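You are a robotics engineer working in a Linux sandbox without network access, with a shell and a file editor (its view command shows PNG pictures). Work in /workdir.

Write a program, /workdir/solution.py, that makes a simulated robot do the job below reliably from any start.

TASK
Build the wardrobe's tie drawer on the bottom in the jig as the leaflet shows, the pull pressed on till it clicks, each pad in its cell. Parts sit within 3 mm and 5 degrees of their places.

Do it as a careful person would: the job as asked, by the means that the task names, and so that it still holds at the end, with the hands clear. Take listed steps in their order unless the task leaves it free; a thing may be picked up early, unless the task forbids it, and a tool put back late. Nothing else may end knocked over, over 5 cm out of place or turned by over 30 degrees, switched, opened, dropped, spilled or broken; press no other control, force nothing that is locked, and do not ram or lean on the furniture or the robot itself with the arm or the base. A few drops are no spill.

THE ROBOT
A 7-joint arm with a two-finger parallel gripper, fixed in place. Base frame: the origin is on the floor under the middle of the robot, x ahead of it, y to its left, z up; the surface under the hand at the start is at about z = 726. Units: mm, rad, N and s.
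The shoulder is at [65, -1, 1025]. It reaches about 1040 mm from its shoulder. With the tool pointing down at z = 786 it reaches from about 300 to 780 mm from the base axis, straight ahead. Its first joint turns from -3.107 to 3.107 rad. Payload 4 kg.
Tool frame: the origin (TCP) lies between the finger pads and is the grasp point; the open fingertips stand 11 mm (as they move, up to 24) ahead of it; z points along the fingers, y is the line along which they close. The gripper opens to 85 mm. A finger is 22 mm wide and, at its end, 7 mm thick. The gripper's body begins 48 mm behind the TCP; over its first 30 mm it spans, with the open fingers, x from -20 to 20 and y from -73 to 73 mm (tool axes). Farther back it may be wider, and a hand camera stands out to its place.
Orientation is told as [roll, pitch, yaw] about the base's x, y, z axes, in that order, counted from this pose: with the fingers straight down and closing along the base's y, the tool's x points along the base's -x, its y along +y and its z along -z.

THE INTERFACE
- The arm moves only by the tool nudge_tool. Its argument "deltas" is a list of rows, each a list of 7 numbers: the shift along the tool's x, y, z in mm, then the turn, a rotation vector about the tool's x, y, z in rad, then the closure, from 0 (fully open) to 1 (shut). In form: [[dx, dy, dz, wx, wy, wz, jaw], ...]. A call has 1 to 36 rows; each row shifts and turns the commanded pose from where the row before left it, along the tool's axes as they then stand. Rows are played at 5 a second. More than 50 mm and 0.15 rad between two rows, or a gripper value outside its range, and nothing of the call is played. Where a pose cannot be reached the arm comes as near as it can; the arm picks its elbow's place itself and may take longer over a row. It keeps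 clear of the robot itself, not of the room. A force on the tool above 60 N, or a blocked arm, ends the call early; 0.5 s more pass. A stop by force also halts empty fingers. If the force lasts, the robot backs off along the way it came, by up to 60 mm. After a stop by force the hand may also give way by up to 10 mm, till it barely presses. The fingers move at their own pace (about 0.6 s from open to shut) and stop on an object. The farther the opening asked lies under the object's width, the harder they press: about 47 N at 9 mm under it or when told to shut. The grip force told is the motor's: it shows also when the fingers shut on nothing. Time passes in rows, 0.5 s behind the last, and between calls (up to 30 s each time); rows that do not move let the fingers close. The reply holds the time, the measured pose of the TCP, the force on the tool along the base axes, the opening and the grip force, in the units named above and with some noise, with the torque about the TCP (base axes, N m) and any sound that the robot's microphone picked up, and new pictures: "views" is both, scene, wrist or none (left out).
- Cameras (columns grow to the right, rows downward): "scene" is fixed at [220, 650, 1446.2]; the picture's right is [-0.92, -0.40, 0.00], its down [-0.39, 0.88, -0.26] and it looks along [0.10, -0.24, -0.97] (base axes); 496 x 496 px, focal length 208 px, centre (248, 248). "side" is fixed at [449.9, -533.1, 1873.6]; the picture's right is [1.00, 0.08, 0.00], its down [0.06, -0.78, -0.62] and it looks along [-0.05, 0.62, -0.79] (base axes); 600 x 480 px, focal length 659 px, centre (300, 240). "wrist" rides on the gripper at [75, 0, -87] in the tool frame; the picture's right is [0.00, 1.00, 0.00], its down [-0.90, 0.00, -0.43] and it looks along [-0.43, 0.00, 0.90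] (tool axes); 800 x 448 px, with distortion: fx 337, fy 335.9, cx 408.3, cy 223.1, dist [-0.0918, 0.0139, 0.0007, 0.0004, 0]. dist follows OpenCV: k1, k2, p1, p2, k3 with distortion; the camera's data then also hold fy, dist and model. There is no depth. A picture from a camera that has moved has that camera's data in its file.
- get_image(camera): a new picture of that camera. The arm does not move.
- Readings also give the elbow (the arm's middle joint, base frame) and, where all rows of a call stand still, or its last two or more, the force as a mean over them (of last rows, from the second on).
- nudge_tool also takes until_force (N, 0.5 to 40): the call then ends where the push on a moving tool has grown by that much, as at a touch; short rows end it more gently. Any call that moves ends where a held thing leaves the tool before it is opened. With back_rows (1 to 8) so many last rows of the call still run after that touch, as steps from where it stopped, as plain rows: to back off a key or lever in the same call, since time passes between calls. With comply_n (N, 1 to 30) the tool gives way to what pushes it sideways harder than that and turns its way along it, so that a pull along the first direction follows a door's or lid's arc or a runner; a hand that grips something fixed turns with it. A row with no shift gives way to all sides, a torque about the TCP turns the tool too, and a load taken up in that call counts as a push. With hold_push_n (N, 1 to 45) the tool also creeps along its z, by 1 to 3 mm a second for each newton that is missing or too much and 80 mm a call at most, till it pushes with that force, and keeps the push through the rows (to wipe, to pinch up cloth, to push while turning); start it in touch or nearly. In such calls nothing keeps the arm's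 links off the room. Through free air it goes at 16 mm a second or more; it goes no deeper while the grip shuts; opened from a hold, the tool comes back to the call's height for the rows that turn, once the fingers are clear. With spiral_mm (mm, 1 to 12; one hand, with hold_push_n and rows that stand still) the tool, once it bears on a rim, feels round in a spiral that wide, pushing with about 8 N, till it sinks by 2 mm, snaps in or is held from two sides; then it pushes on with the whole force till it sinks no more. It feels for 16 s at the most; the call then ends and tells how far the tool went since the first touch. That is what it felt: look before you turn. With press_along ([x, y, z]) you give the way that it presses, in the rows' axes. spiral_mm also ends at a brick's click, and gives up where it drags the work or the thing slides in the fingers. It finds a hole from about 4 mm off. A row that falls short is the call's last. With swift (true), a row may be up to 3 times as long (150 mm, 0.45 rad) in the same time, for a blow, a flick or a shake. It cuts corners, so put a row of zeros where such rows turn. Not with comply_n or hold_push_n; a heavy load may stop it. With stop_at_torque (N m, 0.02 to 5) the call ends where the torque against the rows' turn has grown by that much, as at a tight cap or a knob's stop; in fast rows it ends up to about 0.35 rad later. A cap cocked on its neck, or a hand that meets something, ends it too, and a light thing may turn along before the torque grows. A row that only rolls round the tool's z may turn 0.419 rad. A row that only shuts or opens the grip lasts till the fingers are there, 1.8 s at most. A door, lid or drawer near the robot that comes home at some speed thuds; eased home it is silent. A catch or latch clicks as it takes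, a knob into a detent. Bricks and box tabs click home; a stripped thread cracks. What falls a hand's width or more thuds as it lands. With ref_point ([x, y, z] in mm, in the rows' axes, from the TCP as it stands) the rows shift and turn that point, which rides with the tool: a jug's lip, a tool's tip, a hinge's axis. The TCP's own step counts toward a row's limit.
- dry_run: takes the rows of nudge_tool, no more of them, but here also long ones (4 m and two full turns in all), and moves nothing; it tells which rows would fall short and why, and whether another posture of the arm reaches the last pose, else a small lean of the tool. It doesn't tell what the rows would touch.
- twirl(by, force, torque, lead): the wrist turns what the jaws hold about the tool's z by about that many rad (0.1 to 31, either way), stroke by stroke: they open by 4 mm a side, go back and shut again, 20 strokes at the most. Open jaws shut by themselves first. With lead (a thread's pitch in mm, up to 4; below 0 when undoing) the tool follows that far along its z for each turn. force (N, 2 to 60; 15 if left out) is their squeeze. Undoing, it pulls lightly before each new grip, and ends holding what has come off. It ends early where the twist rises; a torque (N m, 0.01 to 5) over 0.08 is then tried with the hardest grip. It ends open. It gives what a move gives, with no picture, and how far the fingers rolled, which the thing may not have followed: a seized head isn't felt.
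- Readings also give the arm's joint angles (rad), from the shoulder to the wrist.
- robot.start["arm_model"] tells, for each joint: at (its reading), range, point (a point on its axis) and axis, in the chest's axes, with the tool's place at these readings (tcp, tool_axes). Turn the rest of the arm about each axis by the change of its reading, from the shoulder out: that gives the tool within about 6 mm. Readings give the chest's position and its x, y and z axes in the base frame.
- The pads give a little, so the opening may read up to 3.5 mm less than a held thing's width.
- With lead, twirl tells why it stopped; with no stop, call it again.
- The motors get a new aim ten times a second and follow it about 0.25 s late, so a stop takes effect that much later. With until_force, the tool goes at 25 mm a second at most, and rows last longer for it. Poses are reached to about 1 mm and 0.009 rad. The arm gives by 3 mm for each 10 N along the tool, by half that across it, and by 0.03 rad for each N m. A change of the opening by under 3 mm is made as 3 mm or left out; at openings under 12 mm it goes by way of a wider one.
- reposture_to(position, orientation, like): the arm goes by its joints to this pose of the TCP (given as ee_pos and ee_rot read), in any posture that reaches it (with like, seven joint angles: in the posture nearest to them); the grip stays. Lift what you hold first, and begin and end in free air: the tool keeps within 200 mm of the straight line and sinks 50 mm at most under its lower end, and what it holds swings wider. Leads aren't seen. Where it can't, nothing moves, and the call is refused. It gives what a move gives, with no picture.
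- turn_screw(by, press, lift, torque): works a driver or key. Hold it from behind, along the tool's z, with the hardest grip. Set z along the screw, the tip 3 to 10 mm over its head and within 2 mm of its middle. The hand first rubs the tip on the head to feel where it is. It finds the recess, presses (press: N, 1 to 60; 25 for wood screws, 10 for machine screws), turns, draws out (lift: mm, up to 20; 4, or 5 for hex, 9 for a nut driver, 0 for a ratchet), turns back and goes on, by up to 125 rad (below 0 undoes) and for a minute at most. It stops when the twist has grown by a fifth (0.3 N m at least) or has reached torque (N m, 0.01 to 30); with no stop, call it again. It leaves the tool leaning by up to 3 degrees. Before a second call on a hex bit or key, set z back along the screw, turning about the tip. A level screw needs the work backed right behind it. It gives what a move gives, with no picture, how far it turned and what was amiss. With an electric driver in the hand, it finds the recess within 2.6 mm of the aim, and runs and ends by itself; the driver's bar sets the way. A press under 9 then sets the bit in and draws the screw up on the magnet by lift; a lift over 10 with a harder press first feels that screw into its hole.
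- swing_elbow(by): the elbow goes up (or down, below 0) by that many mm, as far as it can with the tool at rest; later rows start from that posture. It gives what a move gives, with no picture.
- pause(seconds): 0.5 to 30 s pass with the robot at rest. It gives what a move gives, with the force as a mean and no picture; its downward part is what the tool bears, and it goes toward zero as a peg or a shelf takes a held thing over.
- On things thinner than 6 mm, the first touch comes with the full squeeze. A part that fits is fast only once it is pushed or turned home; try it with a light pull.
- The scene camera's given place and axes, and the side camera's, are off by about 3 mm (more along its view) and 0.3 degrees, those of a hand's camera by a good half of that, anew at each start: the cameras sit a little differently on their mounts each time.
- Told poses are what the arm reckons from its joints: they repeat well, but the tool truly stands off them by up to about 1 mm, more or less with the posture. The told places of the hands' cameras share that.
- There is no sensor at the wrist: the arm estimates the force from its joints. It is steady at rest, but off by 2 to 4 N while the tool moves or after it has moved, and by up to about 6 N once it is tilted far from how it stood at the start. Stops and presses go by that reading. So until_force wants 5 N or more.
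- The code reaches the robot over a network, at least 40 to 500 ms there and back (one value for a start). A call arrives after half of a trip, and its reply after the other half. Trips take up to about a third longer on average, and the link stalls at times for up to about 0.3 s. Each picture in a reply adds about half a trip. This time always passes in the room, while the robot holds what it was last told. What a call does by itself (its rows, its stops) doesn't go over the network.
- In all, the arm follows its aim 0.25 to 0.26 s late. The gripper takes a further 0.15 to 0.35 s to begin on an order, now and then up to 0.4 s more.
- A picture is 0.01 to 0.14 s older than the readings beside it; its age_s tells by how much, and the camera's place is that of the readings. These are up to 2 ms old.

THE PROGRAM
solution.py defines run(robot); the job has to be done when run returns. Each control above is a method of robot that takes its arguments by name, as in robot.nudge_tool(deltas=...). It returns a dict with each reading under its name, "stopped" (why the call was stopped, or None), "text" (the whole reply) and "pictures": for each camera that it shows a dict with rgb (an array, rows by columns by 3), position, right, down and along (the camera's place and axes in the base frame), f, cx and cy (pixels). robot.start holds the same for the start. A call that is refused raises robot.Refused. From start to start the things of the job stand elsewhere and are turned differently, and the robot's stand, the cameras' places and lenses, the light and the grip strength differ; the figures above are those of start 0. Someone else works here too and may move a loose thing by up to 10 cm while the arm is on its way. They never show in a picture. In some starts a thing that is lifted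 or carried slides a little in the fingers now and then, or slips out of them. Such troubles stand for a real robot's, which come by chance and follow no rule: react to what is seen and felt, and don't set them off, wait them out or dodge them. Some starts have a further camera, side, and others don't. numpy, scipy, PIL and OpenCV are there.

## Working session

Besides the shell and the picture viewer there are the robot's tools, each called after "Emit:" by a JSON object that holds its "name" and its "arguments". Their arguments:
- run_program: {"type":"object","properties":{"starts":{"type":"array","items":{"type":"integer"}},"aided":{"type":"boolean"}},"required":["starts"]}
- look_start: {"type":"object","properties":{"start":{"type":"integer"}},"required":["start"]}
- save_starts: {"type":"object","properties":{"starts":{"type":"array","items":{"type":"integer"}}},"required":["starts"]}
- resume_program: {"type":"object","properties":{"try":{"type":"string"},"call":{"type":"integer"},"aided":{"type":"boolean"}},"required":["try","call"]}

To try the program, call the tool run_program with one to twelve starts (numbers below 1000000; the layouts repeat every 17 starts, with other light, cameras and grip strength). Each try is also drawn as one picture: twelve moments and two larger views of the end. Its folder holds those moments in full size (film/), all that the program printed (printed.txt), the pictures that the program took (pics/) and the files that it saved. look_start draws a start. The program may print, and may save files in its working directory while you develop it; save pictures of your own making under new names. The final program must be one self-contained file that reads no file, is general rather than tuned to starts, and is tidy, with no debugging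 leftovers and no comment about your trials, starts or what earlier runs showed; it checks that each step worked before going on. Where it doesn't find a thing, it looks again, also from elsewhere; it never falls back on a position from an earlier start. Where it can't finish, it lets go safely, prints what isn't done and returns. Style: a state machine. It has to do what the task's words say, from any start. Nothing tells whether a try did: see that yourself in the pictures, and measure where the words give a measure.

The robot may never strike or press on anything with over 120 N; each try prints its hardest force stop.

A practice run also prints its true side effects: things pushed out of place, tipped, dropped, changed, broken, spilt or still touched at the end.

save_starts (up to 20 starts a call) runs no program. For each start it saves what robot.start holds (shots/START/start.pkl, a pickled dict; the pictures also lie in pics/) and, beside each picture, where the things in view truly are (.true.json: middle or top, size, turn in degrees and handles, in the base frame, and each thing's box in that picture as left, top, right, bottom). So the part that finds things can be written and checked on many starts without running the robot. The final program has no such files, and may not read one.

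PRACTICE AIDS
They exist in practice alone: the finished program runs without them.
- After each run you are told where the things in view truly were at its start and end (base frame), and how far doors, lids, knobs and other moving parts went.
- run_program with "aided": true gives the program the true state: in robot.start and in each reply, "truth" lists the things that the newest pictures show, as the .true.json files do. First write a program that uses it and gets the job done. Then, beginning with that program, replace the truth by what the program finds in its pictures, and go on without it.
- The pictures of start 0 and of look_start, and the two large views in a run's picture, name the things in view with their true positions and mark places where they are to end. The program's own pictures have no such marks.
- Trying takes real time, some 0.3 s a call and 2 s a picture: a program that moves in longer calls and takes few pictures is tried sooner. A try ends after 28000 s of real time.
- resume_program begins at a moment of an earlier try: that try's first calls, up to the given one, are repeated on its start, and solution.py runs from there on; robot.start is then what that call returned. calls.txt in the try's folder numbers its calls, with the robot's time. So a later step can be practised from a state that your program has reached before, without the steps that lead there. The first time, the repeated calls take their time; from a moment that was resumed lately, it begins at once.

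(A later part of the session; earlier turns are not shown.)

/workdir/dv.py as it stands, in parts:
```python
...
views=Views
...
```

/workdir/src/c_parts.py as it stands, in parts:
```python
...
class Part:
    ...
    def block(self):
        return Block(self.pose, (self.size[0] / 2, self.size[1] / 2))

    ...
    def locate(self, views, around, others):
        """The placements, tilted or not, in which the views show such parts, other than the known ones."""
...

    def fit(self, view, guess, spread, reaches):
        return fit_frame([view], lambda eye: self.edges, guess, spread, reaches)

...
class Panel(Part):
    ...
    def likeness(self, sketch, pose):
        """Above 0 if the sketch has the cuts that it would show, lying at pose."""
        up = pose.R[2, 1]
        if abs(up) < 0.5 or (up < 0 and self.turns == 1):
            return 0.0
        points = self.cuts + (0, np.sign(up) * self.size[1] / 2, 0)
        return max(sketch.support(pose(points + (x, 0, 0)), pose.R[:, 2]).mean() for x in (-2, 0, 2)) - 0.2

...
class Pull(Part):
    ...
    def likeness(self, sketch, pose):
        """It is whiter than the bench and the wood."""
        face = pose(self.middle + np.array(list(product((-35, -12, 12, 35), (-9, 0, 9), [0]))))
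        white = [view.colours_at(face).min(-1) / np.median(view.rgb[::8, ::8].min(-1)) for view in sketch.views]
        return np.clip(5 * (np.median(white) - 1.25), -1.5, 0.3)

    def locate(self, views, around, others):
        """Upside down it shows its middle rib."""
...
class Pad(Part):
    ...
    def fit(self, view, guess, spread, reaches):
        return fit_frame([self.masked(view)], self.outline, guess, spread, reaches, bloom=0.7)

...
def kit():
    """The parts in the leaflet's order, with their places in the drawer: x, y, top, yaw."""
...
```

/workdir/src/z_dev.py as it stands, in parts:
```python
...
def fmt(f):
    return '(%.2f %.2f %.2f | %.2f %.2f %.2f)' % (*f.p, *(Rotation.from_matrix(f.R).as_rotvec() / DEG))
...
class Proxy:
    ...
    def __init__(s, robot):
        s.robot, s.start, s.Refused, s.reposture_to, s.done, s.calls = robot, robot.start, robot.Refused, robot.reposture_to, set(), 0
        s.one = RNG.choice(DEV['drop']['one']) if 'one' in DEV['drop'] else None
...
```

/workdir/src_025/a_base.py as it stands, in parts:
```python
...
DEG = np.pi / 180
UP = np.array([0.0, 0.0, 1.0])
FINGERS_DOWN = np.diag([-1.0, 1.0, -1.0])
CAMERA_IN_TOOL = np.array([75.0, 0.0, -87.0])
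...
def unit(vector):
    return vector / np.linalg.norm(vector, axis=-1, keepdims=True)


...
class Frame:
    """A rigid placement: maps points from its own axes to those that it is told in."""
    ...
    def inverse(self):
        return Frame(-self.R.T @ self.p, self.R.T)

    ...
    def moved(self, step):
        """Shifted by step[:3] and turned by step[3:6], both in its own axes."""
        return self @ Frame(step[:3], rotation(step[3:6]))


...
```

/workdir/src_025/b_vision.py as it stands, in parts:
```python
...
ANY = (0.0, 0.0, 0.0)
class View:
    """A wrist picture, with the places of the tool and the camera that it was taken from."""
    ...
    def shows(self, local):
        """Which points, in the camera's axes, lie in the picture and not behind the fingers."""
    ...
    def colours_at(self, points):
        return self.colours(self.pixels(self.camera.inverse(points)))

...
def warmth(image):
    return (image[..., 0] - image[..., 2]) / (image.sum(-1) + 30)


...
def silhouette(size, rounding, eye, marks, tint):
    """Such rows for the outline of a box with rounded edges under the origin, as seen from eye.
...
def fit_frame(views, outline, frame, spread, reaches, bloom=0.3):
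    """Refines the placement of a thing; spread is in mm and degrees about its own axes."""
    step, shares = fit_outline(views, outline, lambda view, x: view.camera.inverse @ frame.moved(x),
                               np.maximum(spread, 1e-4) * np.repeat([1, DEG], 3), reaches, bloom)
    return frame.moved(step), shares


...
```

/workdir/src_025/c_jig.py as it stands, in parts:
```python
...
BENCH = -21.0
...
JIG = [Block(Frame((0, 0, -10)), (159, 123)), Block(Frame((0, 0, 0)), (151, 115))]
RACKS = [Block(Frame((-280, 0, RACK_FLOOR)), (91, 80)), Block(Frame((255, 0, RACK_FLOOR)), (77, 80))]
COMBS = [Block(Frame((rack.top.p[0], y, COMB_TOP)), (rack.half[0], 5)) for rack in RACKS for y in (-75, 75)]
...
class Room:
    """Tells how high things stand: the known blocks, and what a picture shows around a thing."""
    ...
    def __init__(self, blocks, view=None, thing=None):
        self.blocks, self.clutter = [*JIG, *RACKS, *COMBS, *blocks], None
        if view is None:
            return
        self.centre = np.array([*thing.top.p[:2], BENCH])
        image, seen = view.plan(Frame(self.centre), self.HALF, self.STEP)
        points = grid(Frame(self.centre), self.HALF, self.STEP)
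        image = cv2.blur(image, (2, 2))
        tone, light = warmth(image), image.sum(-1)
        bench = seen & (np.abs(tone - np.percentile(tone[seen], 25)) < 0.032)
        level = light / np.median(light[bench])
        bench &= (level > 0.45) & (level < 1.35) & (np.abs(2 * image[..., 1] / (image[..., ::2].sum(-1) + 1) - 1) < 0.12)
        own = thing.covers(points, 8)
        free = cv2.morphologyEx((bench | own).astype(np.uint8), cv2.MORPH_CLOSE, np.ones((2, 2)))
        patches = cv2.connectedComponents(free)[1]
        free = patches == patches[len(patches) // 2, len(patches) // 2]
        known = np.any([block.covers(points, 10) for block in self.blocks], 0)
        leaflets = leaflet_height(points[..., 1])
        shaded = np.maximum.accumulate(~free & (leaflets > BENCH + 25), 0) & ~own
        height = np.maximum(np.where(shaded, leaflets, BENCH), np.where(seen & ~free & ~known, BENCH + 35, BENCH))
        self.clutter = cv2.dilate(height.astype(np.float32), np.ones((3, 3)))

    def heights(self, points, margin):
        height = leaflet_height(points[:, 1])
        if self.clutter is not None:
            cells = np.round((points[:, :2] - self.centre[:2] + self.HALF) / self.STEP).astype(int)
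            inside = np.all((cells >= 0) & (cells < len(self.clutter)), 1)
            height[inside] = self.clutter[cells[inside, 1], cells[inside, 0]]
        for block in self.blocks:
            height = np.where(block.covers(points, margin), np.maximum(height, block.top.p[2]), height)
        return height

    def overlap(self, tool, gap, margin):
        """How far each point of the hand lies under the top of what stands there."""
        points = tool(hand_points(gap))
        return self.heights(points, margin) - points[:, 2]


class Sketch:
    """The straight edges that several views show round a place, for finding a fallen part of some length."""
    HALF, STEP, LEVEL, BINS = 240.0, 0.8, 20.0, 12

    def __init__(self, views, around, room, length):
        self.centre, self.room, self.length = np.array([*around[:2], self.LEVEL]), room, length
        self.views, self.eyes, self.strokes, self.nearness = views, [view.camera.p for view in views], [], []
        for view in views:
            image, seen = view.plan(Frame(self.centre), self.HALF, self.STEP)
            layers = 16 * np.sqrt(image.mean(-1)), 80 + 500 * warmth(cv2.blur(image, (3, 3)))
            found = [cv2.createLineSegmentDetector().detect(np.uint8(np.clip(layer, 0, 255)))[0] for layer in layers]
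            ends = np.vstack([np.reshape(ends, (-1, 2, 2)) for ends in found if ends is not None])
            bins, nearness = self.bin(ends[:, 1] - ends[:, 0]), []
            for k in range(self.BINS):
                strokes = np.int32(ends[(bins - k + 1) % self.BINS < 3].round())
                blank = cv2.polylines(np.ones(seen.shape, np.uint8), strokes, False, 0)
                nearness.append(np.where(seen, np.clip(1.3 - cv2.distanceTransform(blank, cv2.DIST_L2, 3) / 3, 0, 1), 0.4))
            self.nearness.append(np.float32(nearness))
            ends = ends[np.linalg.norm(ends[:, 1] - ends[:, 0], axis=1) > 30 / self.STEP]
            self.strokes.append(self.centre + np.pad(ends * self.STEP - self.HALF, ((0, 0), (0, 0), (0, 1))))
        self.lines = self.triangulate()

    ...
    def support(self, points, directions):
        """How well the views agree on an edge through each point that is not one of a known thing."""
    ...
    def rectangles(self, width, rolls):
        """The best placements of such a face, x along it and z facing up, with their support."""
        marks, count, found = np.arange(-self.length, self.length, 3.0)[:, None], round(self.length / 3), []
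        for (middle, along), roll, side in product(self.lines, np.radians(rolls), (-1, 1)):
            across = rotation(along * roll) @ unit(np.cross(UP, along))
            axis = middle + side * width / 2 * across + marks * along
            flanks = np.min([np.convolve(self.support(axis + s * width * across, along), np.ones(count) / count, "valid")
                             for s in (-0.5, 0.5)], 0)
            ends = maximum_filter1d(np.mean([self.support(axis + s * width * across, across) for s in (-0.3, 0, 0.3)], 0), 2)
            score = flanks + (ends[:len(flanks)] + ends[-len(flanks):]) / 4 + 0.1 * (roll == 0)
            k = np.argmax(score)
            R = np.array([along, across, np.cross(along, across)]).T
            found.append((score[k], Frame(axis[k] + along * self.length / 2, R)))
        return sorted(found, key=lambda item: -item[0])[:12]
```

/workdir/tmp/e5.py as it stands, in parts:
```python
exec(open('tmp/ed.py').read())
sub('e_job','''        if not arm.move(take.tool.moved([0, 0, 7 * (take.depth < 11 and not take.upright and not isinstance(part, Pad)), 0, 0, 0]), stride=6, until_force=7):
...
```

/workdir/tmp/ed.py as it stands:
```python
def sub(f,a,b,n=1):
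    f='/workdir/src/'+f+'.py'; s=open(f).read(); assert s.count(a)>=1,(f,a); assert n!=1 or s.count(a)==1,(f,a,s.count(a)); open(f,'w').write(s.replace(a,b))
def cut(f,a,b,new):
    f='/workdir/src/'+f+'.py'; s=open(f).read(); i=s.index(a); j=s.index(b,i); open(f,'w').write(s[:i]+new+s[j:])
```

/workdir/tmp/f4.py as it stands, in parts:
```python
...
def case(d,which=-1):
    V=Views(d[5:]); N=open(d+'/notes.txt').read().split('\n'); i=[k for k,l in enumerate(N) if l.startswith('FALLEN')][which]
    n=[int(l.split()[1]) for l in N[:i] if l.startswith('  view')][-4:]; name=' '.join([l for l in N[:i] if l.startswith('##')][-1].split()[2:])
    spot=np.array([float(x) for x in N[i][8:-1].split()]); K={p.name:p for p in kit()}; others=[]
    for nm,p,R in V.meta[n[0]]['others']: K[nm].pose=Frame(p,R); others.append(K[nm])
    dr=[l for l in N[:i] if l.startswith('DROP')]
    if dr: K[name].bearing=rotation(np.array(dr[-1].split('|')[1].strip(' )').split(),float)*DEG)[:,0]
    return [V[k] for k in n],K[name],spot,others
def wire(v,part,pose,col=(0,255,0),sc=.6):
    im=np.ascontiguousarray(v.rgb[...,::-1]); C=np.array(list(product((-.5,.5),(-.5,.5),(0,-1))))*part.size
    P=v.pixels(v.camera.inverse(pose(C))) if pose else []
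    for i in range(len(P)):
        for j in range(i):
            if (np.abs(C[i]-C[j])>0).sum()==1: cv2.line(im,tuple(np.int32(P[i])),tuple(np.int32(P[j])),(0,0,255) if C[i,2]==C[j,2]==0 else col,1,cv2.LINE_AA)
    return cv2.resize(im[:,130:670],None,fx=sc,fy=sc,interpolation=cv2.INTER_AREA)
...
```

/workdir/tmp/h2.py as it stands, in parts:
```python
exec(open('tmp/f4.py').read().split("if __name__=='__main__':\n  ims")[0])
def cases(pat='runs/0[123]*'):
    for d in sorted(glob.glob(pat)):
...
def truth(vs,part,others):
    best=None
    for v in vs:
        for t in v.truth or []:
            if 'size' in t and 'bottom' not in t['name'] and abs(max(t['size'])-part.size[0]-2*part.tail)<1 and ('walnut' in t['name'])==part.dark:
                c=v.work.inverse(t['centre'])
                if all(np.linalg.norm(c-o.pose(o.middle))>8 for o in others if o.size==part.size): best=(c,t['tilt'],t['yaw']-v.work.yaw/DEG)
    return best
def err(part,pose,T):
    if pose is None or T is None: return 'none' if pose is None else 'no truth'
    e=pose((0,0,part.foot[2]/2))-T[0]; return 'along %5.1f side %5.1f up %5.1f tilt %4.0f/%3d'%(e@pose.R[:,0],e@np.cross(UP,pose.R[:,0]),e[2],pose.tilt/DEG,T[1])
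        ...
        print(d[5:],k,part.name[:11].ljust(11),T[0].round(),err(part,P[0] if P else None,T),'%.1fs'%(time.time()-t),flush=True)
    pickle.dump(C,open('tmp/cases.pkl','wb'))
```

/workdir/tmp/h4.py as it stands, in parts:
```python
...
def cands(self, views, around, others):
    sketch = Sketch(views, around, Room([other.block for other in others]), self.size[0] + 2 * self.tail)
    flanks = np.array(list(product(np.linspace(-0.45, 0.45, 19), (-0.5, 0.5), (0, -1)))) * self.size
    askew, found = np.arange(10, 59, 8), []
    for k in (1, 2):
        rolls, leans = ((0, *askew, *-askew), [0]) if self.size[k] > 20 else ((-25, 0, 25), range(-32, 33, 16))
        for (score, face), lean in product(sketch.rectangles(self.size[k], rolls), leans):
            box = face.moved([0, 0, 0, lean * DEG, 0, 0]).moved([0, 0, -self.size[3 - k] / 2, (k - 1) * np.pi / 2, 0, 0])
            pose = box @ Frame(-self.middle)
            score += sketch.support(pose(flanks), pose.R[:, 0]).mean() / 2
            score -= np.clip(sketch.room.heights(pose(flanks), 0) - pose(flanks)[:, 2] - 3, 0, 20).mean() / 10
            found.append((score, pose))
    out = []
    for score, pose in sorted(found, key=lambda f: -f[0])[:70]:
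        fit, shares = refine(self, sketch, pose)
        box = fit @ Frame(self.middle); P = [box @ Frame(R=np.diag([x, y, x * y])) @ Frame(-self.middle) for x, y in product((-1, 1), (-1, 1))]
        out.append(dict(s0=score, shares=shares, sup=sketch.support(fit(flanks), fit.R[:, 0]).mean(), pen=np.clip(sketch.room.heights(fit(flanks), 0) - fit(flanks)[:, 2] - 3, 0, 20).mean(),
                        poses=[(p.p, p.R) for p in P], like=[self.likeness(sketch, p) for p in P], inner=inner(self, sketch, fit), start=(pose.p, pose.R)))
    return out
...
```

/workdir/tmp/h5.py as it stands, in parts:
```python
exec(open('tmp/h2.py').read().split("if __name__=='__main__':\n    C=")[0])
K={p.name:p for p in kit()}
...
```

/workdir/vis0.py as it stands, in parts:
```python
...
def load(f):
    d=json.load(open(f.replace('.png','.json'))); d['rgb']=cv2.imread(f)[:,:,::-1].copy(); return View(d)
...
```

View /workdir/tmp/o.png

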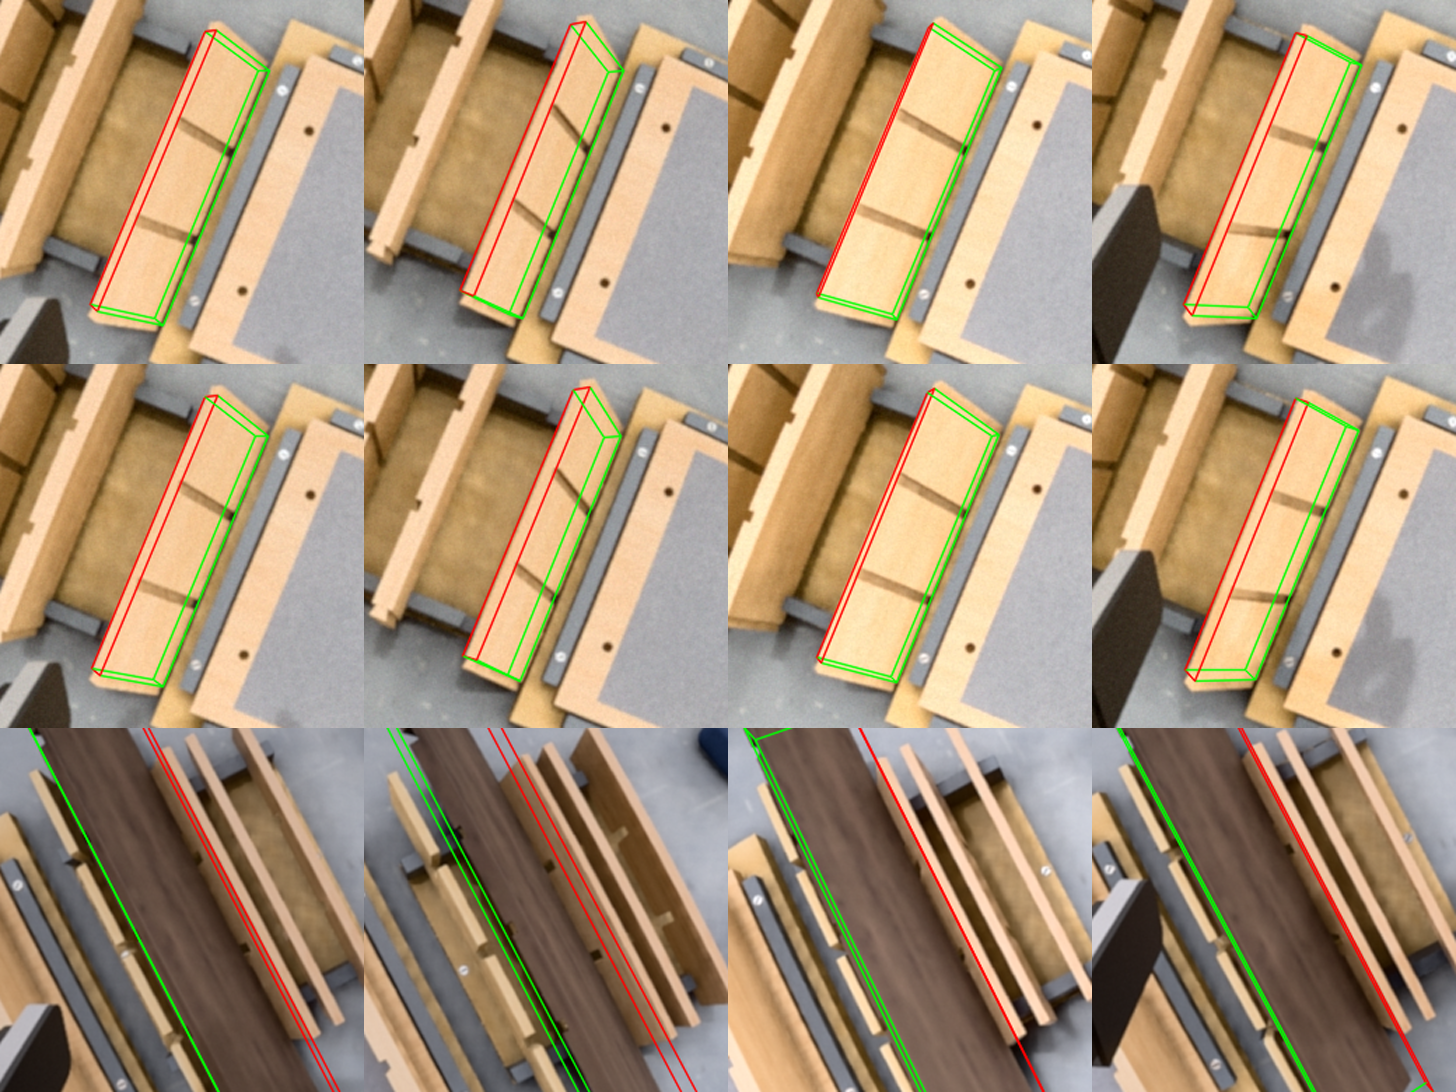

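```bash
cd /workdir; python - <<'E'
import glob,re
for d in sorted(glob.glob('runs/0[12]*')):
    try: N=open(d+'/notes.txt').read().split('\n')
    except: continue
    for i,l in enumerate(N):
        if l.startswith('## put_back') and not any(w in l for w in('pad','cush','pull')):
            j=next(k for k in range(i+1,len(N)) if N[k].startswith('##'))
            Z=[re.findall(r'-?[\d.]+',x.split('[')[1].split(']')[0]) for x in N[i+1:j] if x.startswith('  t=')]
            k=next((x for x in N[j:] if x.startswith(('measure','TROUBLE'))),'')
            prev=[x for x in N[:i] if x.startswith('##')][-1].split()[1]
            sal=[x for x in N[:i] if x.startswith('SALVAGE')][-1].split('[')[-1] if prev=='salvage' else ''
            fits=re.findall(r"\('\(([^|]*)\|[^)]*\)', array\(\[([^\]]*)\]",k)
            best=max(fits,key=lambda f:sum(map(float,f[1].split(',')))) if fits else ''
            print(d[5:],l[12:22],prev,sal,' '.join(z[2] for z in Z[2:-1]),best)
E
```

```text
017_start46 front recover  81.1 81.1 80.9 80.9 80.7 80.7 80.9 78.4 73.8 73.8 73.8 73.8 ('0.04 -0.24 -0.58 ', '0.9 , 0.93')
020_start66 right side recover  63. 62.8 63.4 62.7 62.9 62.6 62.8 62.2 ('-1.12 0.12 -0.09 ', '1., 1.')
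021_start69 back salvage  0.  0. 12.] 56.3 56.3 56.6 56.5 ('-3.95 0.30 -1.29 ', '1., 1.')
021_start70 back salvage 0. 0. 6.] 52.2 52.2 52.3 50.5 47.6 47.5 47.7 47.4 ('0.78 -0.00 -0.28 ', '1., 1.')
021_start71 right side salvage 0. 0. 6.] 135. 
021_start71 right side recover  140.3 
021_start71 right side recover  136.8 
021_start71 right side recover  136.6 
021_start71 right side recover  141.9 
021_start71 right side recover  136.3 
021_start71 right side recover  129. 
021_start71 right side recover  136.7 
021_start71 right side recover  128.5 
021_start71 right side recover  124.8 
021_start72 back salvage 0. 0. 6.] 52.1 49.9 50.2 50.2 ('-0.49 -0.36 -0.76 ', '1., 1.')
021_start73 far long d salvage  0.  0. 14.] 46.2 46.1 46.2 46.1 ('1.75 -0.64 -0.40 ', '1., 1.')
021_start74 back salvage 0. 0. 6.] 48.9 48.9 48.8 48.8 ('3.60 0.41 -0.42 ', '1., 1.')
021_start75 left side salvage 0. 0. 6.] 46.5 46.4 46.3 46.3 ('-2.17 0.52 -0.92 ', '1., 1.')
021_start75 left short salvage  0.  0. 11.] 33.9 32. 32.6 32.6 ('-4.23 -0.42 -1.04 ', '1., 1.')
021_start77 back salvage 0. 0. 6.] 45.8 45.7 46. 45.9 ('-4.09 0.47 -0.25 ', '1., 1.')
021_start78 back salvage  0.  0. 12.] 57.3 57.3 57.3 57.3 ('-1.58 -0.27 -1.06 ', '0.98, 1.  ')
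021_start79 far long d salvage  0.  0. 14.] 41.5 41.2 41.4 40.4 ('0.36 0.22 0.00 ', '1., 1.')
022_start80 near long  salvage -30.   0.   6.] 31.6 31.1 31.4 31.4 ('3.49 -0.14 -0.57 ', '1., 1.')
022_start87 right side salvage 0. 0. 6.] 51.5 51.5 51.5 51.6 ('1.75 0.17 0.08 ', '1.  , 0.88')
022_start88 right side salvage 0. 0. 6.] 47.5 47.5 47.5 47.5 ('-2.65 -0.64 -0.84 ', '1., 1.')
022_start89 right side salvage 0. 0. 6.] 43.9 43.9 44. 43.1 ('2.66 -0.02 0.09 ', '1., 1.')
023_start90 front salvage 0. 0. 6.] 67.1 67. 67.1 66.9 66.9 66.8 66.8 64.4 62.2 62.2 62.2 62.2 ('-1.02 1.34 -2.22 ', '0.34, 0.35')
023_start90 front salvage 0. 0. 6.] 68.6 68.6 68.6 68.3 68.3 68.4 68.4 66. 60.5 60.5 60.5 60.6 ('-3.19 -0.66 -0.25 ', '0.48, 0.95')
024_start109 left side salvage 0. 0. 6.] 48.4 48.4 48.9 48.2 ('3.02 -0.16 0.26 ', '1., 1.')
027_start123 left side salvage  0.  0. 14.] 65. 65. 65. 65. ('0.93 -0.33 -0.14 ', '0.33, 0.53')
```

```bash
cd /workdir; cat tmp/g15.py; cat > tmp/e1.py <<'E'
exec(open('tmp/ed.py').read())
sub('c_jig','''        self.blocks, self.clutter = [*JIG, *RACKS, *COMBS, *blocks], None
''','''        self.blocks, self.clutter = [*JIG, *RACKS, *COMBS, *blocks], None
        self.tops, self.halves = np.array([b.top.p for b in self.blocks]), np.array([b.half for b in self.blocks])
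        self.turns = np.exp([-1j * block.top.yaw for block in self.blocks])
''')
cut('c_jig','''        for block in self.blocks:
            height = np.where(block.covers''','''    def overlap''','''        local = ((points @ [1, 1j, 0])[:, None] - self.tops @ [1, 1j, 0]) * self.turns
        covered = (np.abs(local.real) < self.halves[:, 0] + margin) & (np.abs(local.imag) < self.halves[:, 1] + margin)
        return np.maximum(height, np.where(covered, self.tops[:, 2], BENCH).max(1))

    def hides(self, points, eye):
        rays = points[:, None] + np.arange(4, 90, 4)[:, None] * unit(eye - points)[:, None]
        return np.any(self.heights(rays.reshape(-1, 3), 0).reshape(rays.shape[:2]) > rays[..., 2] + 1, 1)

''')
sub('c_jig','''"""The straight edges that several views show round a place, for finding a fallen part of some length."""''','''"""The straight edges that several views show round a place, for finding a fallen box of some size."""''')
sub('c_jig','''    def __init__(self, views, around, room, length):
        self.centre, self.room, self.length = np.array([*around[:2], self.LEVEL]), room, length
''','''    def __init__(self, views, around, room, size):
        self.centre, self.room, self.size, self.length = np.array([*around[:2], self.LEVEL]), room, size, size[0]
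''')
sub('c_jig','''        return sorted(found, key=lambda item: -item[0])[:12]
''','''        return sorted(found, key=lambda item: -item[0])[:30]

    def plausibility(self, top):
        """Counts for a box that its long edges show, and against it that it would lie in other things."""
        points = top(np.array(list(product(np.linspace(-0.42, 0.42, 19), (-0.5, 0, 0.5), (0, -1)))) * self.size)
        sunk = np.clip(self.room.heights(points, 0) - points[:, 2] - 3, 0, 20)
        return 0.7 * self.support(points, top.R[:, 0]).mean() - sunk.mean() / 6

    def guesses(self):
        """Rough placements of the box's top, with either of its long faces up."""
        askew, found = np.arange(10, 59, 8), []
        for k in (1, 2):
            rolls, leans = ((0, *askew, *-askew), [0]) if self.size[k] > 20 else ((-25, 0, 25), range(-32, 33, 16))
            for (score, face), lean in product(self.rectangles(self.size[k], rolls), leans):
                box = face.moved([0, 0, 0, lean * DEG, 0, 0]).moved([0, 0, -self.size[3 - k] / 2, (k - 1) * np.pi / 2, 0, 0])
                top = box @ Frame(UP * self.size[2] / 2)
                found.append((score + self.plausibility(top), top))
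        return [top for _, top in sorted(found, key=lambda item: -item[0])[:70]]

    def refine(self, guess):
        """Lays the box's outline on the pictures, where nothing hides it; returns a score and its top."""
        marks = [np.linspace(-0.45, 0.45, int(np.clip(side / 4, 4, 20))) * side for side in self.size]

        def outline(eye):
            rows = silhouette(self.size, 0.3, eye, marks, ANY)
            return rows[~self.room.hides(guess(rows[:, :3]), guess(eye))]

        top, shares = fit_frame(self.views, outline, guess, (4, 3, 3, 10, 2, 2), (6, 3, 2))
        return shares @ (0.7, 2) + self.plausibility(top), top
''')
cut('c_parts','''        sketch = Sketch(views, around, Room([other.block for other in others]), self.size[0]''','''    def fit(self, view, guess, spread, reaches):
        return fit_frame([view], lambda''','''        sketch = Sketch(views, around, Room([other.block for other in others]), np.add(self.size, (2 * self.tail, 0, 0)))
        found = []
        for (score, top), x, y in product(map(sketch.refine, sketch.guesses()), (-1, 1), (-1, 1)):
            pose = top @ Frame(self.middle, np.diag([x, y, x * y])) @ Frame(-self.middle)
            found.append((score + self.likeness(sketch, pose) + 0.15 * (pose.R[2, 2] + self.bearing @ pose.R[:, 0]), pose))
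        return strongest(found, 1.8, np.inf)

''')
E
python tmp/e1.py; cat > tmp/h7.py <<'E'
exec(open('tmp/h2.py').read().split("if __name__=='__main__':\n    C=")[0])
_s=strongest; BEST=[0]
def strongest(found,least,apart):
    BEST[0]=max([f[0] for f in found],default=0); return _s(found,least,apart)
if __name__=='__main__':
  for d,k in pickle.load(open('tmp/cases.pkl','rb'))[int(sys.argv[1])::2]:
    vs,part,spot,others=case(d,k); T=truth(vs,part,others); t=time.time(); P=part.locate(vs,spot,others)
    print(d[5:].replace('_start',' '),k,part.name[:7].ljust(7),'%.2f'%BEST[0],err(part,P[0] if P else None,T).replace('along','').replace('side','').replace('up',''),'%.0fs'%(time.time()-t),flush=True)
E
export OMP_NUM_THREADS=1; (python tmp/h7.py 0 > tmp/a.txt & python tmp/h7.py 1 > tmp/b.txt; wait); sort tmp/a.txt tmp/b.txt
```

```text
exec(open('tmp/f4.py').read().split("if __name__=='__main__':\n  ims")[0])
ims=[]
for a in sys.argv[1:]:
    d,k=a.split(':'); N=open(f'runs/{d}/notes.txt').read().split('\n'); F=[i for i,l in enumerate(N) if l.startswith('FALLEN')]; f0=[i for i,l in enumerate(N) if l.startswith('FORCED pull') or l.startswith('DROP') and 'pull' in ''.join(N[i-3:i])][0]
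    vs,part,spot,others=case('runs/'+d,int(k)+sum(i<f0 for i in F)); VERB[0]=1; print(a,part.name,end=''); P=part.locate(vs,spot,others); VERB[0]=0
    T=[t for t in vs[0].truth if 'pull' in t['name']]
    print('   truth',[(vs[0].work.inverse(t['centre']).round().tolist(),round(t['yaw']-vs[0].work.yaw/DEG),t.get('tilt')) for t in T])
    row=[]
    for v in vs:
        c=v.pixels(v.camera.inverse(v.work.inverse(T[0]['centre']) if T else spot)).astype(int); c=np.clip(c,(90,70),(710,378))
        row.append(draw(v,[P[0](edges(rectangle(45,17,0),ANY,4)[:,:3])] if P else [],(c[0]-90,c[1]-70,c[0]+90,c[1]+70),2.2,a))
    ims+=row+[row[0]*0]*(4-len(row))
sheet(ims,4)
017 55 0 left sh 2.75   -0.2   -0.2   -1.8 tilt    0/  0 6s
020 56 0 right s 3.78    0.5    0.2   -1.0 tilt   89/ 90 7s
020 57 0 far lon 3.00    0.4   -0.3    1.0 tilt   13/ 13 7s
020 58 0 back    2.96    0.5    0.5   -0.6 tilt    0/  0 6s
020 59 0 front   2.83    0.3    0.3    0.6 tilt    0/  0 6s
020 60 0 left sh 3.87    0.2    0.0    0.7 tilt   90/ 90 7s
020 61 0 back    3.65   -0.7   -0.9   -0.4 tilt   89/ 90 6s
020 62 0 near lo 3.91   -0.3    0.3    1.3 tilt   89/ 90 7s
020 63 0 far lon 3.83   -0.0   -0.0    1.9 tilt   85/ 86 7s
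020 64 0 right s 3.60   -0.2    0.3    0.3 tilt   91/ 90 7s
020 65 0 left si 3.63    0.5    0.7    0.4 tilt   90/ 90 6s
020 66 0 near lo 3.81    1.0   -0.9   -1.0 tilt   83/ 84 7s
020 67 0 left sh 3.05   -0.2   -2.3    0.5 tilt   43/ 50 6s
021 69 0 back    3.92    1.0    1.3    1.3 tilt   90/ 90 6s
021 69 1 near lo 3.71   -0.3   -0.7    1.7 tilt   90/ 90 7s
021 69 2 near lo 3.87   -0.9   -1.1    3.0 tilt   91/ 90 7s
021 70 0 back    2.38    0.3    0.3    0.2 tilt   13/ 13 7s
021 71 0 right s 3.69   -1.3    0.6    0.3 tilt   89/ 90 7s
021 71 1 right s 3.50   -0.7    7.8   -0.2 tilt   89/ 90 6s
021 72 0 back    2.64   -0.2    0.5    0.7 tilt   13/ 12 7s
021 73 0 far lon 3.84   -0.2    0.5    0.6 tilt   93/ 93 7s
021 73 1 far lon 3.88    0.1   -0.9   -0.4 tilt   90/ 90 7s
021 74 0 back    3.04   -0.7    1.2    0.4 tilt    0/  0 7s
021 75 0 left si 2.51   -0.3    0.4   -0.1 tilt    0/  0 7s
021 75 1 left sh 3.54   -0.2   -0.2   -1.9 tilt   91/ 90 7s
021 76 0 left si 3.13    0.4   -0.3    0.2 tilt   90/ 90 6s
021 76 1 left si 2.76    0.1   -7.7    1.3 tilt   93/ 90 7s
021 77 0 back    2.97   -0.8    0.4    0.7 tilt   72/ 73 7s
021 78 0 back    3.11   -0.7   -0.4   -2.0 tilt   95/ 96 7s
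021 78 1 back    3.17   -0.6    0.1   -1.3 tilt   90/ 90 6s
021 79 0 far lon 3.91    0.0    0.2    0.2 tilt   88/ 90 6s
021 79 3 far lon 3.92    0.1    0.6   -0.1 tilt   88/ 90 6s
022 80 0 near lo 3.76   -0.2    0.4    1.2 tilt   84/ 85 6s
022 87 0 right s 3.43   -0.7   -0.1   -0.7 tilt   90/ 90 6s
022 87 1 right s 3.50    0.1    6.9   -0.3 tilt   91/ 90 6s
022 88 0 right s 2.77   -0.7   -0.5    1.1 tilt   89/ 90 6s
022 88 1 right s 2.87    0.1   -1.2    1.2 tilt   92/ 90 6s
022 88 2 right s 3.00   -1.1    0.3    0.2 tilt   90/ 90 6s
022 89 0 right s 3.68   -0.9   -0.1    1.7 tilt   92/ 90 6s
022 89 1 right s 3.75    0.6    7.0   -0.9 tilt   91/ 90 6s
023 90 0 front   2.54    0.6   -0.2   -1.0 tilt   58/ 58 6s
023 90 1 front   1.98   -1.1    4.2    3.4 tilt  102/139 7s
023 90 2 front   2.87    0.3   -0.3   -0.7 tilt    0/180 7s
023 90 3 front   1.78 none 7s
024 109 0 left si 2.38   -0.4    0.7   -0.3 tilt    6/  6 7s
027 123 0 left si 3.32    0.1    0.7    2.3 tilt   44/ 44 6s
027 123 1 left si 3.59   -0.1    0.3    2.1 tilt   89/ 90 7s
027 123 2 left si 3.39   -0.1    6.1    2.7 tilt   90/ 90 7s
027 123 6 left si 3.41   -0.2    6.4    3.4 tilt   87/ 90 7s
028 121 0 front   2.57   -0.4   -0.4   -0.6 tilt   90/ 90 7s
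028 121 1 front   2.54   -0.5   -0.4   -0.5 tilt   90/ 90 8s
028 121 3 front   2.58   -0.1   -0.4   -0.3 tilt   89/ 90 7s
```

```bash
cd /workdir; cat > tmp/h8.py <<'E'
exec(open('tmp/h7.py').read().split("if __name__=='__main__':\n  for")[0])
def jview(run,k,M):
    j=json.load(open(f'runs/{run}/pics/{k:03d}_wrist.json')); j['rgb']=cv2.imread(f'runs/{run}/pics/{k:03d}_wrist.png')[...,::-1]
    u,_,vt=np.linalg.svd(np.array([j[a] for a in('right','down','along')]).T); cam=Frame(j['position'],u@vt)
    j0=json.load(open(f'runs/{run}/pics/000_wrist.json')); u,_,vt=np.linalg.svd(np.array([j0[a] for a in('right','down','along')]).T); eye0=Frame(CAMERA_IN_TOOL,FINGERS_DOWN.T@u@vt)
    return View(j,Frame(*M['work']).inverse@cam@eye0.inverse,Frame(*M['eye']),85)
M=pickle.load(open('runs/026_start121/views.pkl','rb'))[-1]; K=kit()
for p in K[:2]: p.pose=p.home
others=K[:2]+K[3:9]; part=K[2]; part.bearing=part.pose.R[:,0]; ims=[]
for ks,spot in (((100,101,102,104),(-355,0,0)),((110,112,113,114),(-340,0,0)),((148,149,150,152),(0,0,0)),((178,179,181,182),(-60,0,0))):
    vs=[jview('025_start121',k,M) for k in ks]; P=part.locate(vs,np.array(spot,float),others); print(ks,'%.2f'%BEST[0],P and fmt(P[0]),P and round(P[0].tilt/DEG))
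    if len(ims)<2: ims.append(np.hstack([wire(v,part,P and P[0],sc=.7) for v in vs]))
cv2.imwrite('tmp/o.png',np.vstack(ims))
vs=[jview('025_start121',k,M) for k in (148,149,150,152)]
for i in (1,3,4,6): K[i].locate(vs,np.zeros(3),[o for o in others if o is not K[i] or i==1]); print('negative',K[i].name,'%.2f'%BEST[0])
for d in sorted(glob.glob('runs/02*')):
    try: N=open(d+'/notes.txt').read().split('\n')
    except: continue
    F=[' '.join([x for x in N[:i] if x.startswith('##')][-1].split()[2:]) for i,l in enumerate(N) if l.startswith('FALLEN')]
    for k,n in [(k,n) for k,n in enumerate(F) if n=='pull'][:3]:
        vs,part,spot,others=case(d,k); P=part.locate(vs,spot,others); T=[t for v in vs for t in v.truth or [] if 'pull' in t['name']]
        print(d[5:],k,'%.2f'%BEST[0],P and T and ((P[0](part.middle)-vs[0].work.inverse(T[0]['centre'])).round(1),round(P[0].tilt/DEG),T[0]['tilt']), T and vs[0].work.inverse(T[0]['centre']).round())
E
python tmp/h8.py
```

```text
(100, 101, 102, 104) 2.52 (-310.88 4.61 32.79 | -45.24 45.15 -81.55) 58
(110, 112, 113, 114) 2.55 (-310.84 4.61 33.16 | -45.46 45.31 -81.46) 58
(148, 149, 150, 152) 1.95 (218.95 16.42 -4.55 | -60.31 60.25 -74.82) 78
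(178, 179, 181, 182) 2.46 (-19.36 5.67 5.72 | -72.28 65.61 -64.97) 91
negative right side 2.34
negative back 2.17
negative near long divider 2.73
negative left short divider 2.32
022_start84 0 2.61 (array([ 9.7, -7.5, 39.2]), 123, 180) [-125.  229.  -16.]
022_start84 1 0.83 [] [-125.  229.  -16.]
022_start84 2 1.69 [] [-125.  229.  -16.]
022_start85 0 3.10 (array([ 0.8,  0.1, -2. ]), 167, 167) [243.  36.  -0.]
022_start85 1 3.23 [] []
022_start85 2 1.80 [] []
022_start87 2 3.47 (array([-0.2, -0.8,  1.3]), 1, 0) [-268.  127.  -16.]
022_start89 2 3.16 [] []
022_start89 3 1.01 [] []
022_start89 4 2.97 [] []
023_start100 0 3.49 (array([ 0.2,  0.2, -0.4]), 2, 0) [-36. -59.  42.]
023_start100 1 3.39 (array([0.8, 0.6, 3.3]), 3, 0) [-303.  -23.  -10.]
023_start101 0 2.18 (array([-0.2, -1.9, 11.9]), 145, 180) [-145.  223.  -17.]
023_start101 1 0.53 [] [-145.  223.  -17.]
023_start101 2 1.28 [] [-145.  223.  -17.]
023_start91 0 0.67 [] [152.  55.  23.]
023_start91 1 1.27 [] [152.  55.  23.]
023_start91 2 0.57 [] [152.  55.  23.]
023_start92 0 3.13 (array([0.4, 0.3, 1.1]), 163, 180) [-100.  170.  -16.]
023_start92 1 3.05 (array([0. , 0.5, 4.9]), 162, 180) [-281.    0.  -10.]
023_start92 2 3.12 (array([-0.1,  0.4,  3. ]), 165, 180) [-280.   -0.  -10.]
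023_start93 0 3.24 (array([0.4, 0.3, 0.8]), 1, 0) [ 69. -22.  41.]
023_start93 1 3.24 (array([0.4, 0.2, 3.8]), 16, 0) [-291.   10.  -10.]
023_start94 0 3.13 (array([-0.6,  0.3,  0.7]), 11, 11) [-55.  64.  48.]
023_start94 1 3.27 (array([0.2, 0.7, 4.2]), 16, 0) [-274.   -3.  -10.]
023_start95 0 3.22 (array([-0.1, -1.5,  1.3]), 6, 0) [-116.   39.   53.]
023_start95 1 3.29 (array([ 0.1, -0.8,  5.7]), 15, 0) [-283.    4.  -10.]
023_start96 0 3.44 (array([ 0. , -0.2,  0.8]), 1, 0) [-22.  10.  40.]
023_start96 1 3.48 (array([ 0. , -0.1,  1.5]), 1, 0) [-280.  -21.  -11.]
023_start97 0 3.39 (array([-0.4, -0.1, -0.2]), 1, 0) [-73. -35.  41.]
023_start97 1 3.22 (array([-0.5,  0.6,  4.2]), 16, 0) [-283.    2.  -10.]
023_start98 0 2.32 (array([0.1, 0.7, 6.9]), 23, 0) [-26. 215. -16.]
023_start98 1 2.72 (array([0.3, 0.2, 3.5]), 14, 0) [-28. 214. -16.]
023_start99 0 3.33 (array([-0.6,  0.1,  0.5]), 1, 0) [-104.   69.   53.]
023_start99 1 3.33 (array([0.1, 0.5, 5.1]), 15, 0) [-276.   -3.  -10.]
```

View /workdir/tmp/o.png

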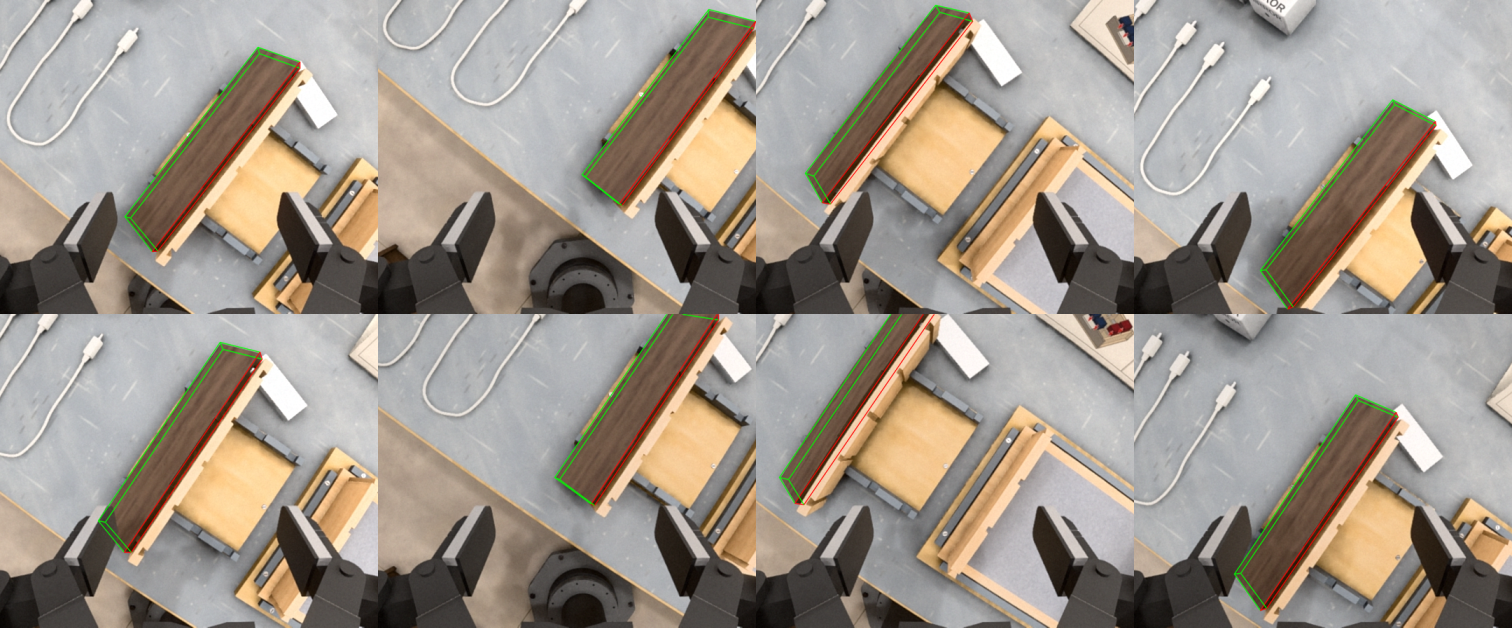

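```bash
cd /workdir; cat > tmp/h9.py <<'E'
exec(open('tmp/h8.py').read().split("M=pickle")[0])
def feats(part,vs,spot,others):
    sk=Sketch(vs,spot,Room([o.block for o in others]),np.add(part.size,(2*part.tail,0,0))); out=[]
    marks=[np.linspace(-0.45,0.45,int(np.clip(s/4,4,20)))*s for s in sk.size]
    for g in sk.guesses():
        sc,top=sk.refine(g); pl=sk.plausibility(top)
        pts=top(np.array(list(product(np.linspace(-0.42,0.42,19),(-0.5,0,0.5),(0,-1))))*sk.size)
        vis=[];col=[]
        for v in vs:
            r=silhouette(sk.size,.3,top.inverse(v.camera.p),marks,ANY); P=top(r[:,:3]); vis.append(np.mean(v.shows(v.camera.inverse(P))&~sk.room.hides(P,v.camera.p)))
            Q=top(np.array(list(product(np.linspace(-.42,.42,12),[0],np.linspace(-.88,-.12,5))))*sk.size); ok=v.shows(v.camera.inverse(Q))&~sk.room.hides(Q+6*unit(v.camera.p-Q),v.camera.p)
            im=v.rgb[::8,::8].astype(float); c=v.colours_at(Q[ok]); col.append(np.c_[warmth(c)-np.percentile(warmth(im),20),c.sum(-1)/np.median(im.sum(-1))])
        col=np.vstack(col)
        out.append(dict(sc=sc,pl=pl,sup=sk.support(pts,top.R[:,0]).mean(),vis=np.mean(vis),col=col,p=top.p,R=top.R,gR=g.R,like=max(part.likeness(sk,top@Frame(part.middle,np.diag([x,y,x*y]))@Frame(-part.middle)) for x in(-1,1) for y in(-1,1))))
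    return out
J=[]
for d,k in pickle.load(open('tmp/cases.pkl','rb')): J.append((d,k,None))
for d in sorted(glob.glob('runs/02*')):
    try: N=open(d+'/notes.txt').read().split('\n')
    except: continue
    F=[' '.join([x for x in N[:i] if x.startswith('##')][-1].split()[2:]) for i,l in enumerate(N) if l.startswith('FALLEN')]
    J+=[(d,k,None) for k,n in enumerate(F) if n=='pull'][:2]
J+=[(d,k,i) for (d,k),i in zip([('runs/020_start64',0),('runs/020_start65',0),('runs/021_start76',0),('runs/020_start58',0),('runs/020_start57',0),('runs/020_start60',0),('runs/021_start71',0),('runs/020_start61',0),('runs/023_start93',0),('runs/023_start96',0)],(2,4,6,1,0,3,2,4,6,3))]
J+=[('121',0,i) for i in (1,2,3,4,6)]
R=[]
for d,k,i in J[int(sys.argv[1])::2]:
    if d=='121':
        M=pickle.load(open('runs/026_start121/views.pkl','rb'))[-1]; K=kit()
        for p in K[:2]: p.pose=p.home
        others=K[:2]+K[3:9]; vs=[jview('025_start121',k,M) for k in (148,149,150,152)]; spot=np.zeros(3); part=K[i]; T=None
    else:
        vs,part,spot,others=case(d,k); T=truth(vs,part,others) if i is None else None
        if i is not None: part=kit()[i]
        if part.name=='pull': T=[(vs[0].work.inverse(t['centre']),t['tilt'],0) for v in vs for t in v.truth or [] if 'pull' in t['name']]; T=T[0] if T else 0
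    if T!=0: R.append((d[5:]or d,k,part.name,T,feats(part,vs,spot,others)))
pickle.dump(R,open(f'tmp/ft{sys.argv[1]}.pkl','wb'))
E
export OMP_NUM_THREADS=1; (python tmp/h9.py 0 & python tmp/h9.py 1; wait); cat > tmp/h10.py <<'E'
exec(open('dv.py').read().split("if __name__")[0])
K={p.name:p for p in kit()}; R=sorted(pickle.load(open('tmp/ft0.pkl','rb'))+pickle.load(open('tmp/ft1.pkl','rb')),key=lambda r:(r[3] is None,r[2]=='pull',r[0]))
def miss(part,c,T):
    top=Frame(c['p'],c['R']); t=top.tilt/DEG; return max(0,np.linalg.norm(top(part.middle)-T[0])-part.dowels/2)+min(abs(t-T[1]),abs(180-t-T[1]))/3
if __name__=='__main__':
  for d,k,n,T,C in R:
    c=max(C,key=lambda c:c['sc']+c['like']); col=c['col']
    if T is None or n=='pull' or c['sc']+c['like']<3.1 or miss(K[n],c,T)>4:
        print(d.replace('_start',' '),k,n[:6].ljust(6),'NEG ' if T is None else '%4.1f'%miss(K[n],c,T),'S %.2f sup %.2f pl %.2f vis %.2f'%(c['sc']+c['like'],c['sup'],c['pl'],c['vis']),'warm %.2f'%np.mean(col[:,0]>.04),'lum',np.percentile(col[:,1],[15,85]).round(2) if len(col) else '',Frame(c['p'],c['R'])(K[n].middle).round() if T is None else '')
E
python tmp/h10.py
```

```text
Traceback (most recent call last):
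  File "/workdir/tmp/h9.py", line 32, in <module>
    vs,part,spot,others=case(d,k); T=truth(vs,part,others) if i is None else None
                                     ~~~~~^^^^^^^^^^^^^^^^
  File "<string>", line 16, in truth
AttributeError: 'Pull' object has no attribute 'dark'. Did you mean: 'marks'?
Traceback (most recent call last):
  File "/workdir/tmp/h9.py", line 32, in <module>
    vs,part,spot,others=case(d,k); T=truth(vs,part,others) if i is None else None
                                     ~~~~~^^^^^^^^^^^^^^^^
  File "<string>", line 16, in truth
AttributeError: 'Pull' object has no attribute 'dark'. Did you mean: 'marks'?
Traceback (most recent call last):
  File "/workdir/tmp/h10.py", line 2, in <module>
    K={p.name:p for p in kit()}; R=sorted(pickle.load(open('tmp/ft0.pkl','rb'))+pickle.load(open('tmp/ft1.pkl','rb')),key=lambda r:(r[3] is None,r[2]=='pull',r[0]))
                                                      ~~~~^^^^^^^^^^^^^^^^^^^^
FileNotFoundError: [Errno 2] No such file or directory: 'tmp/ft0.pkl'
```

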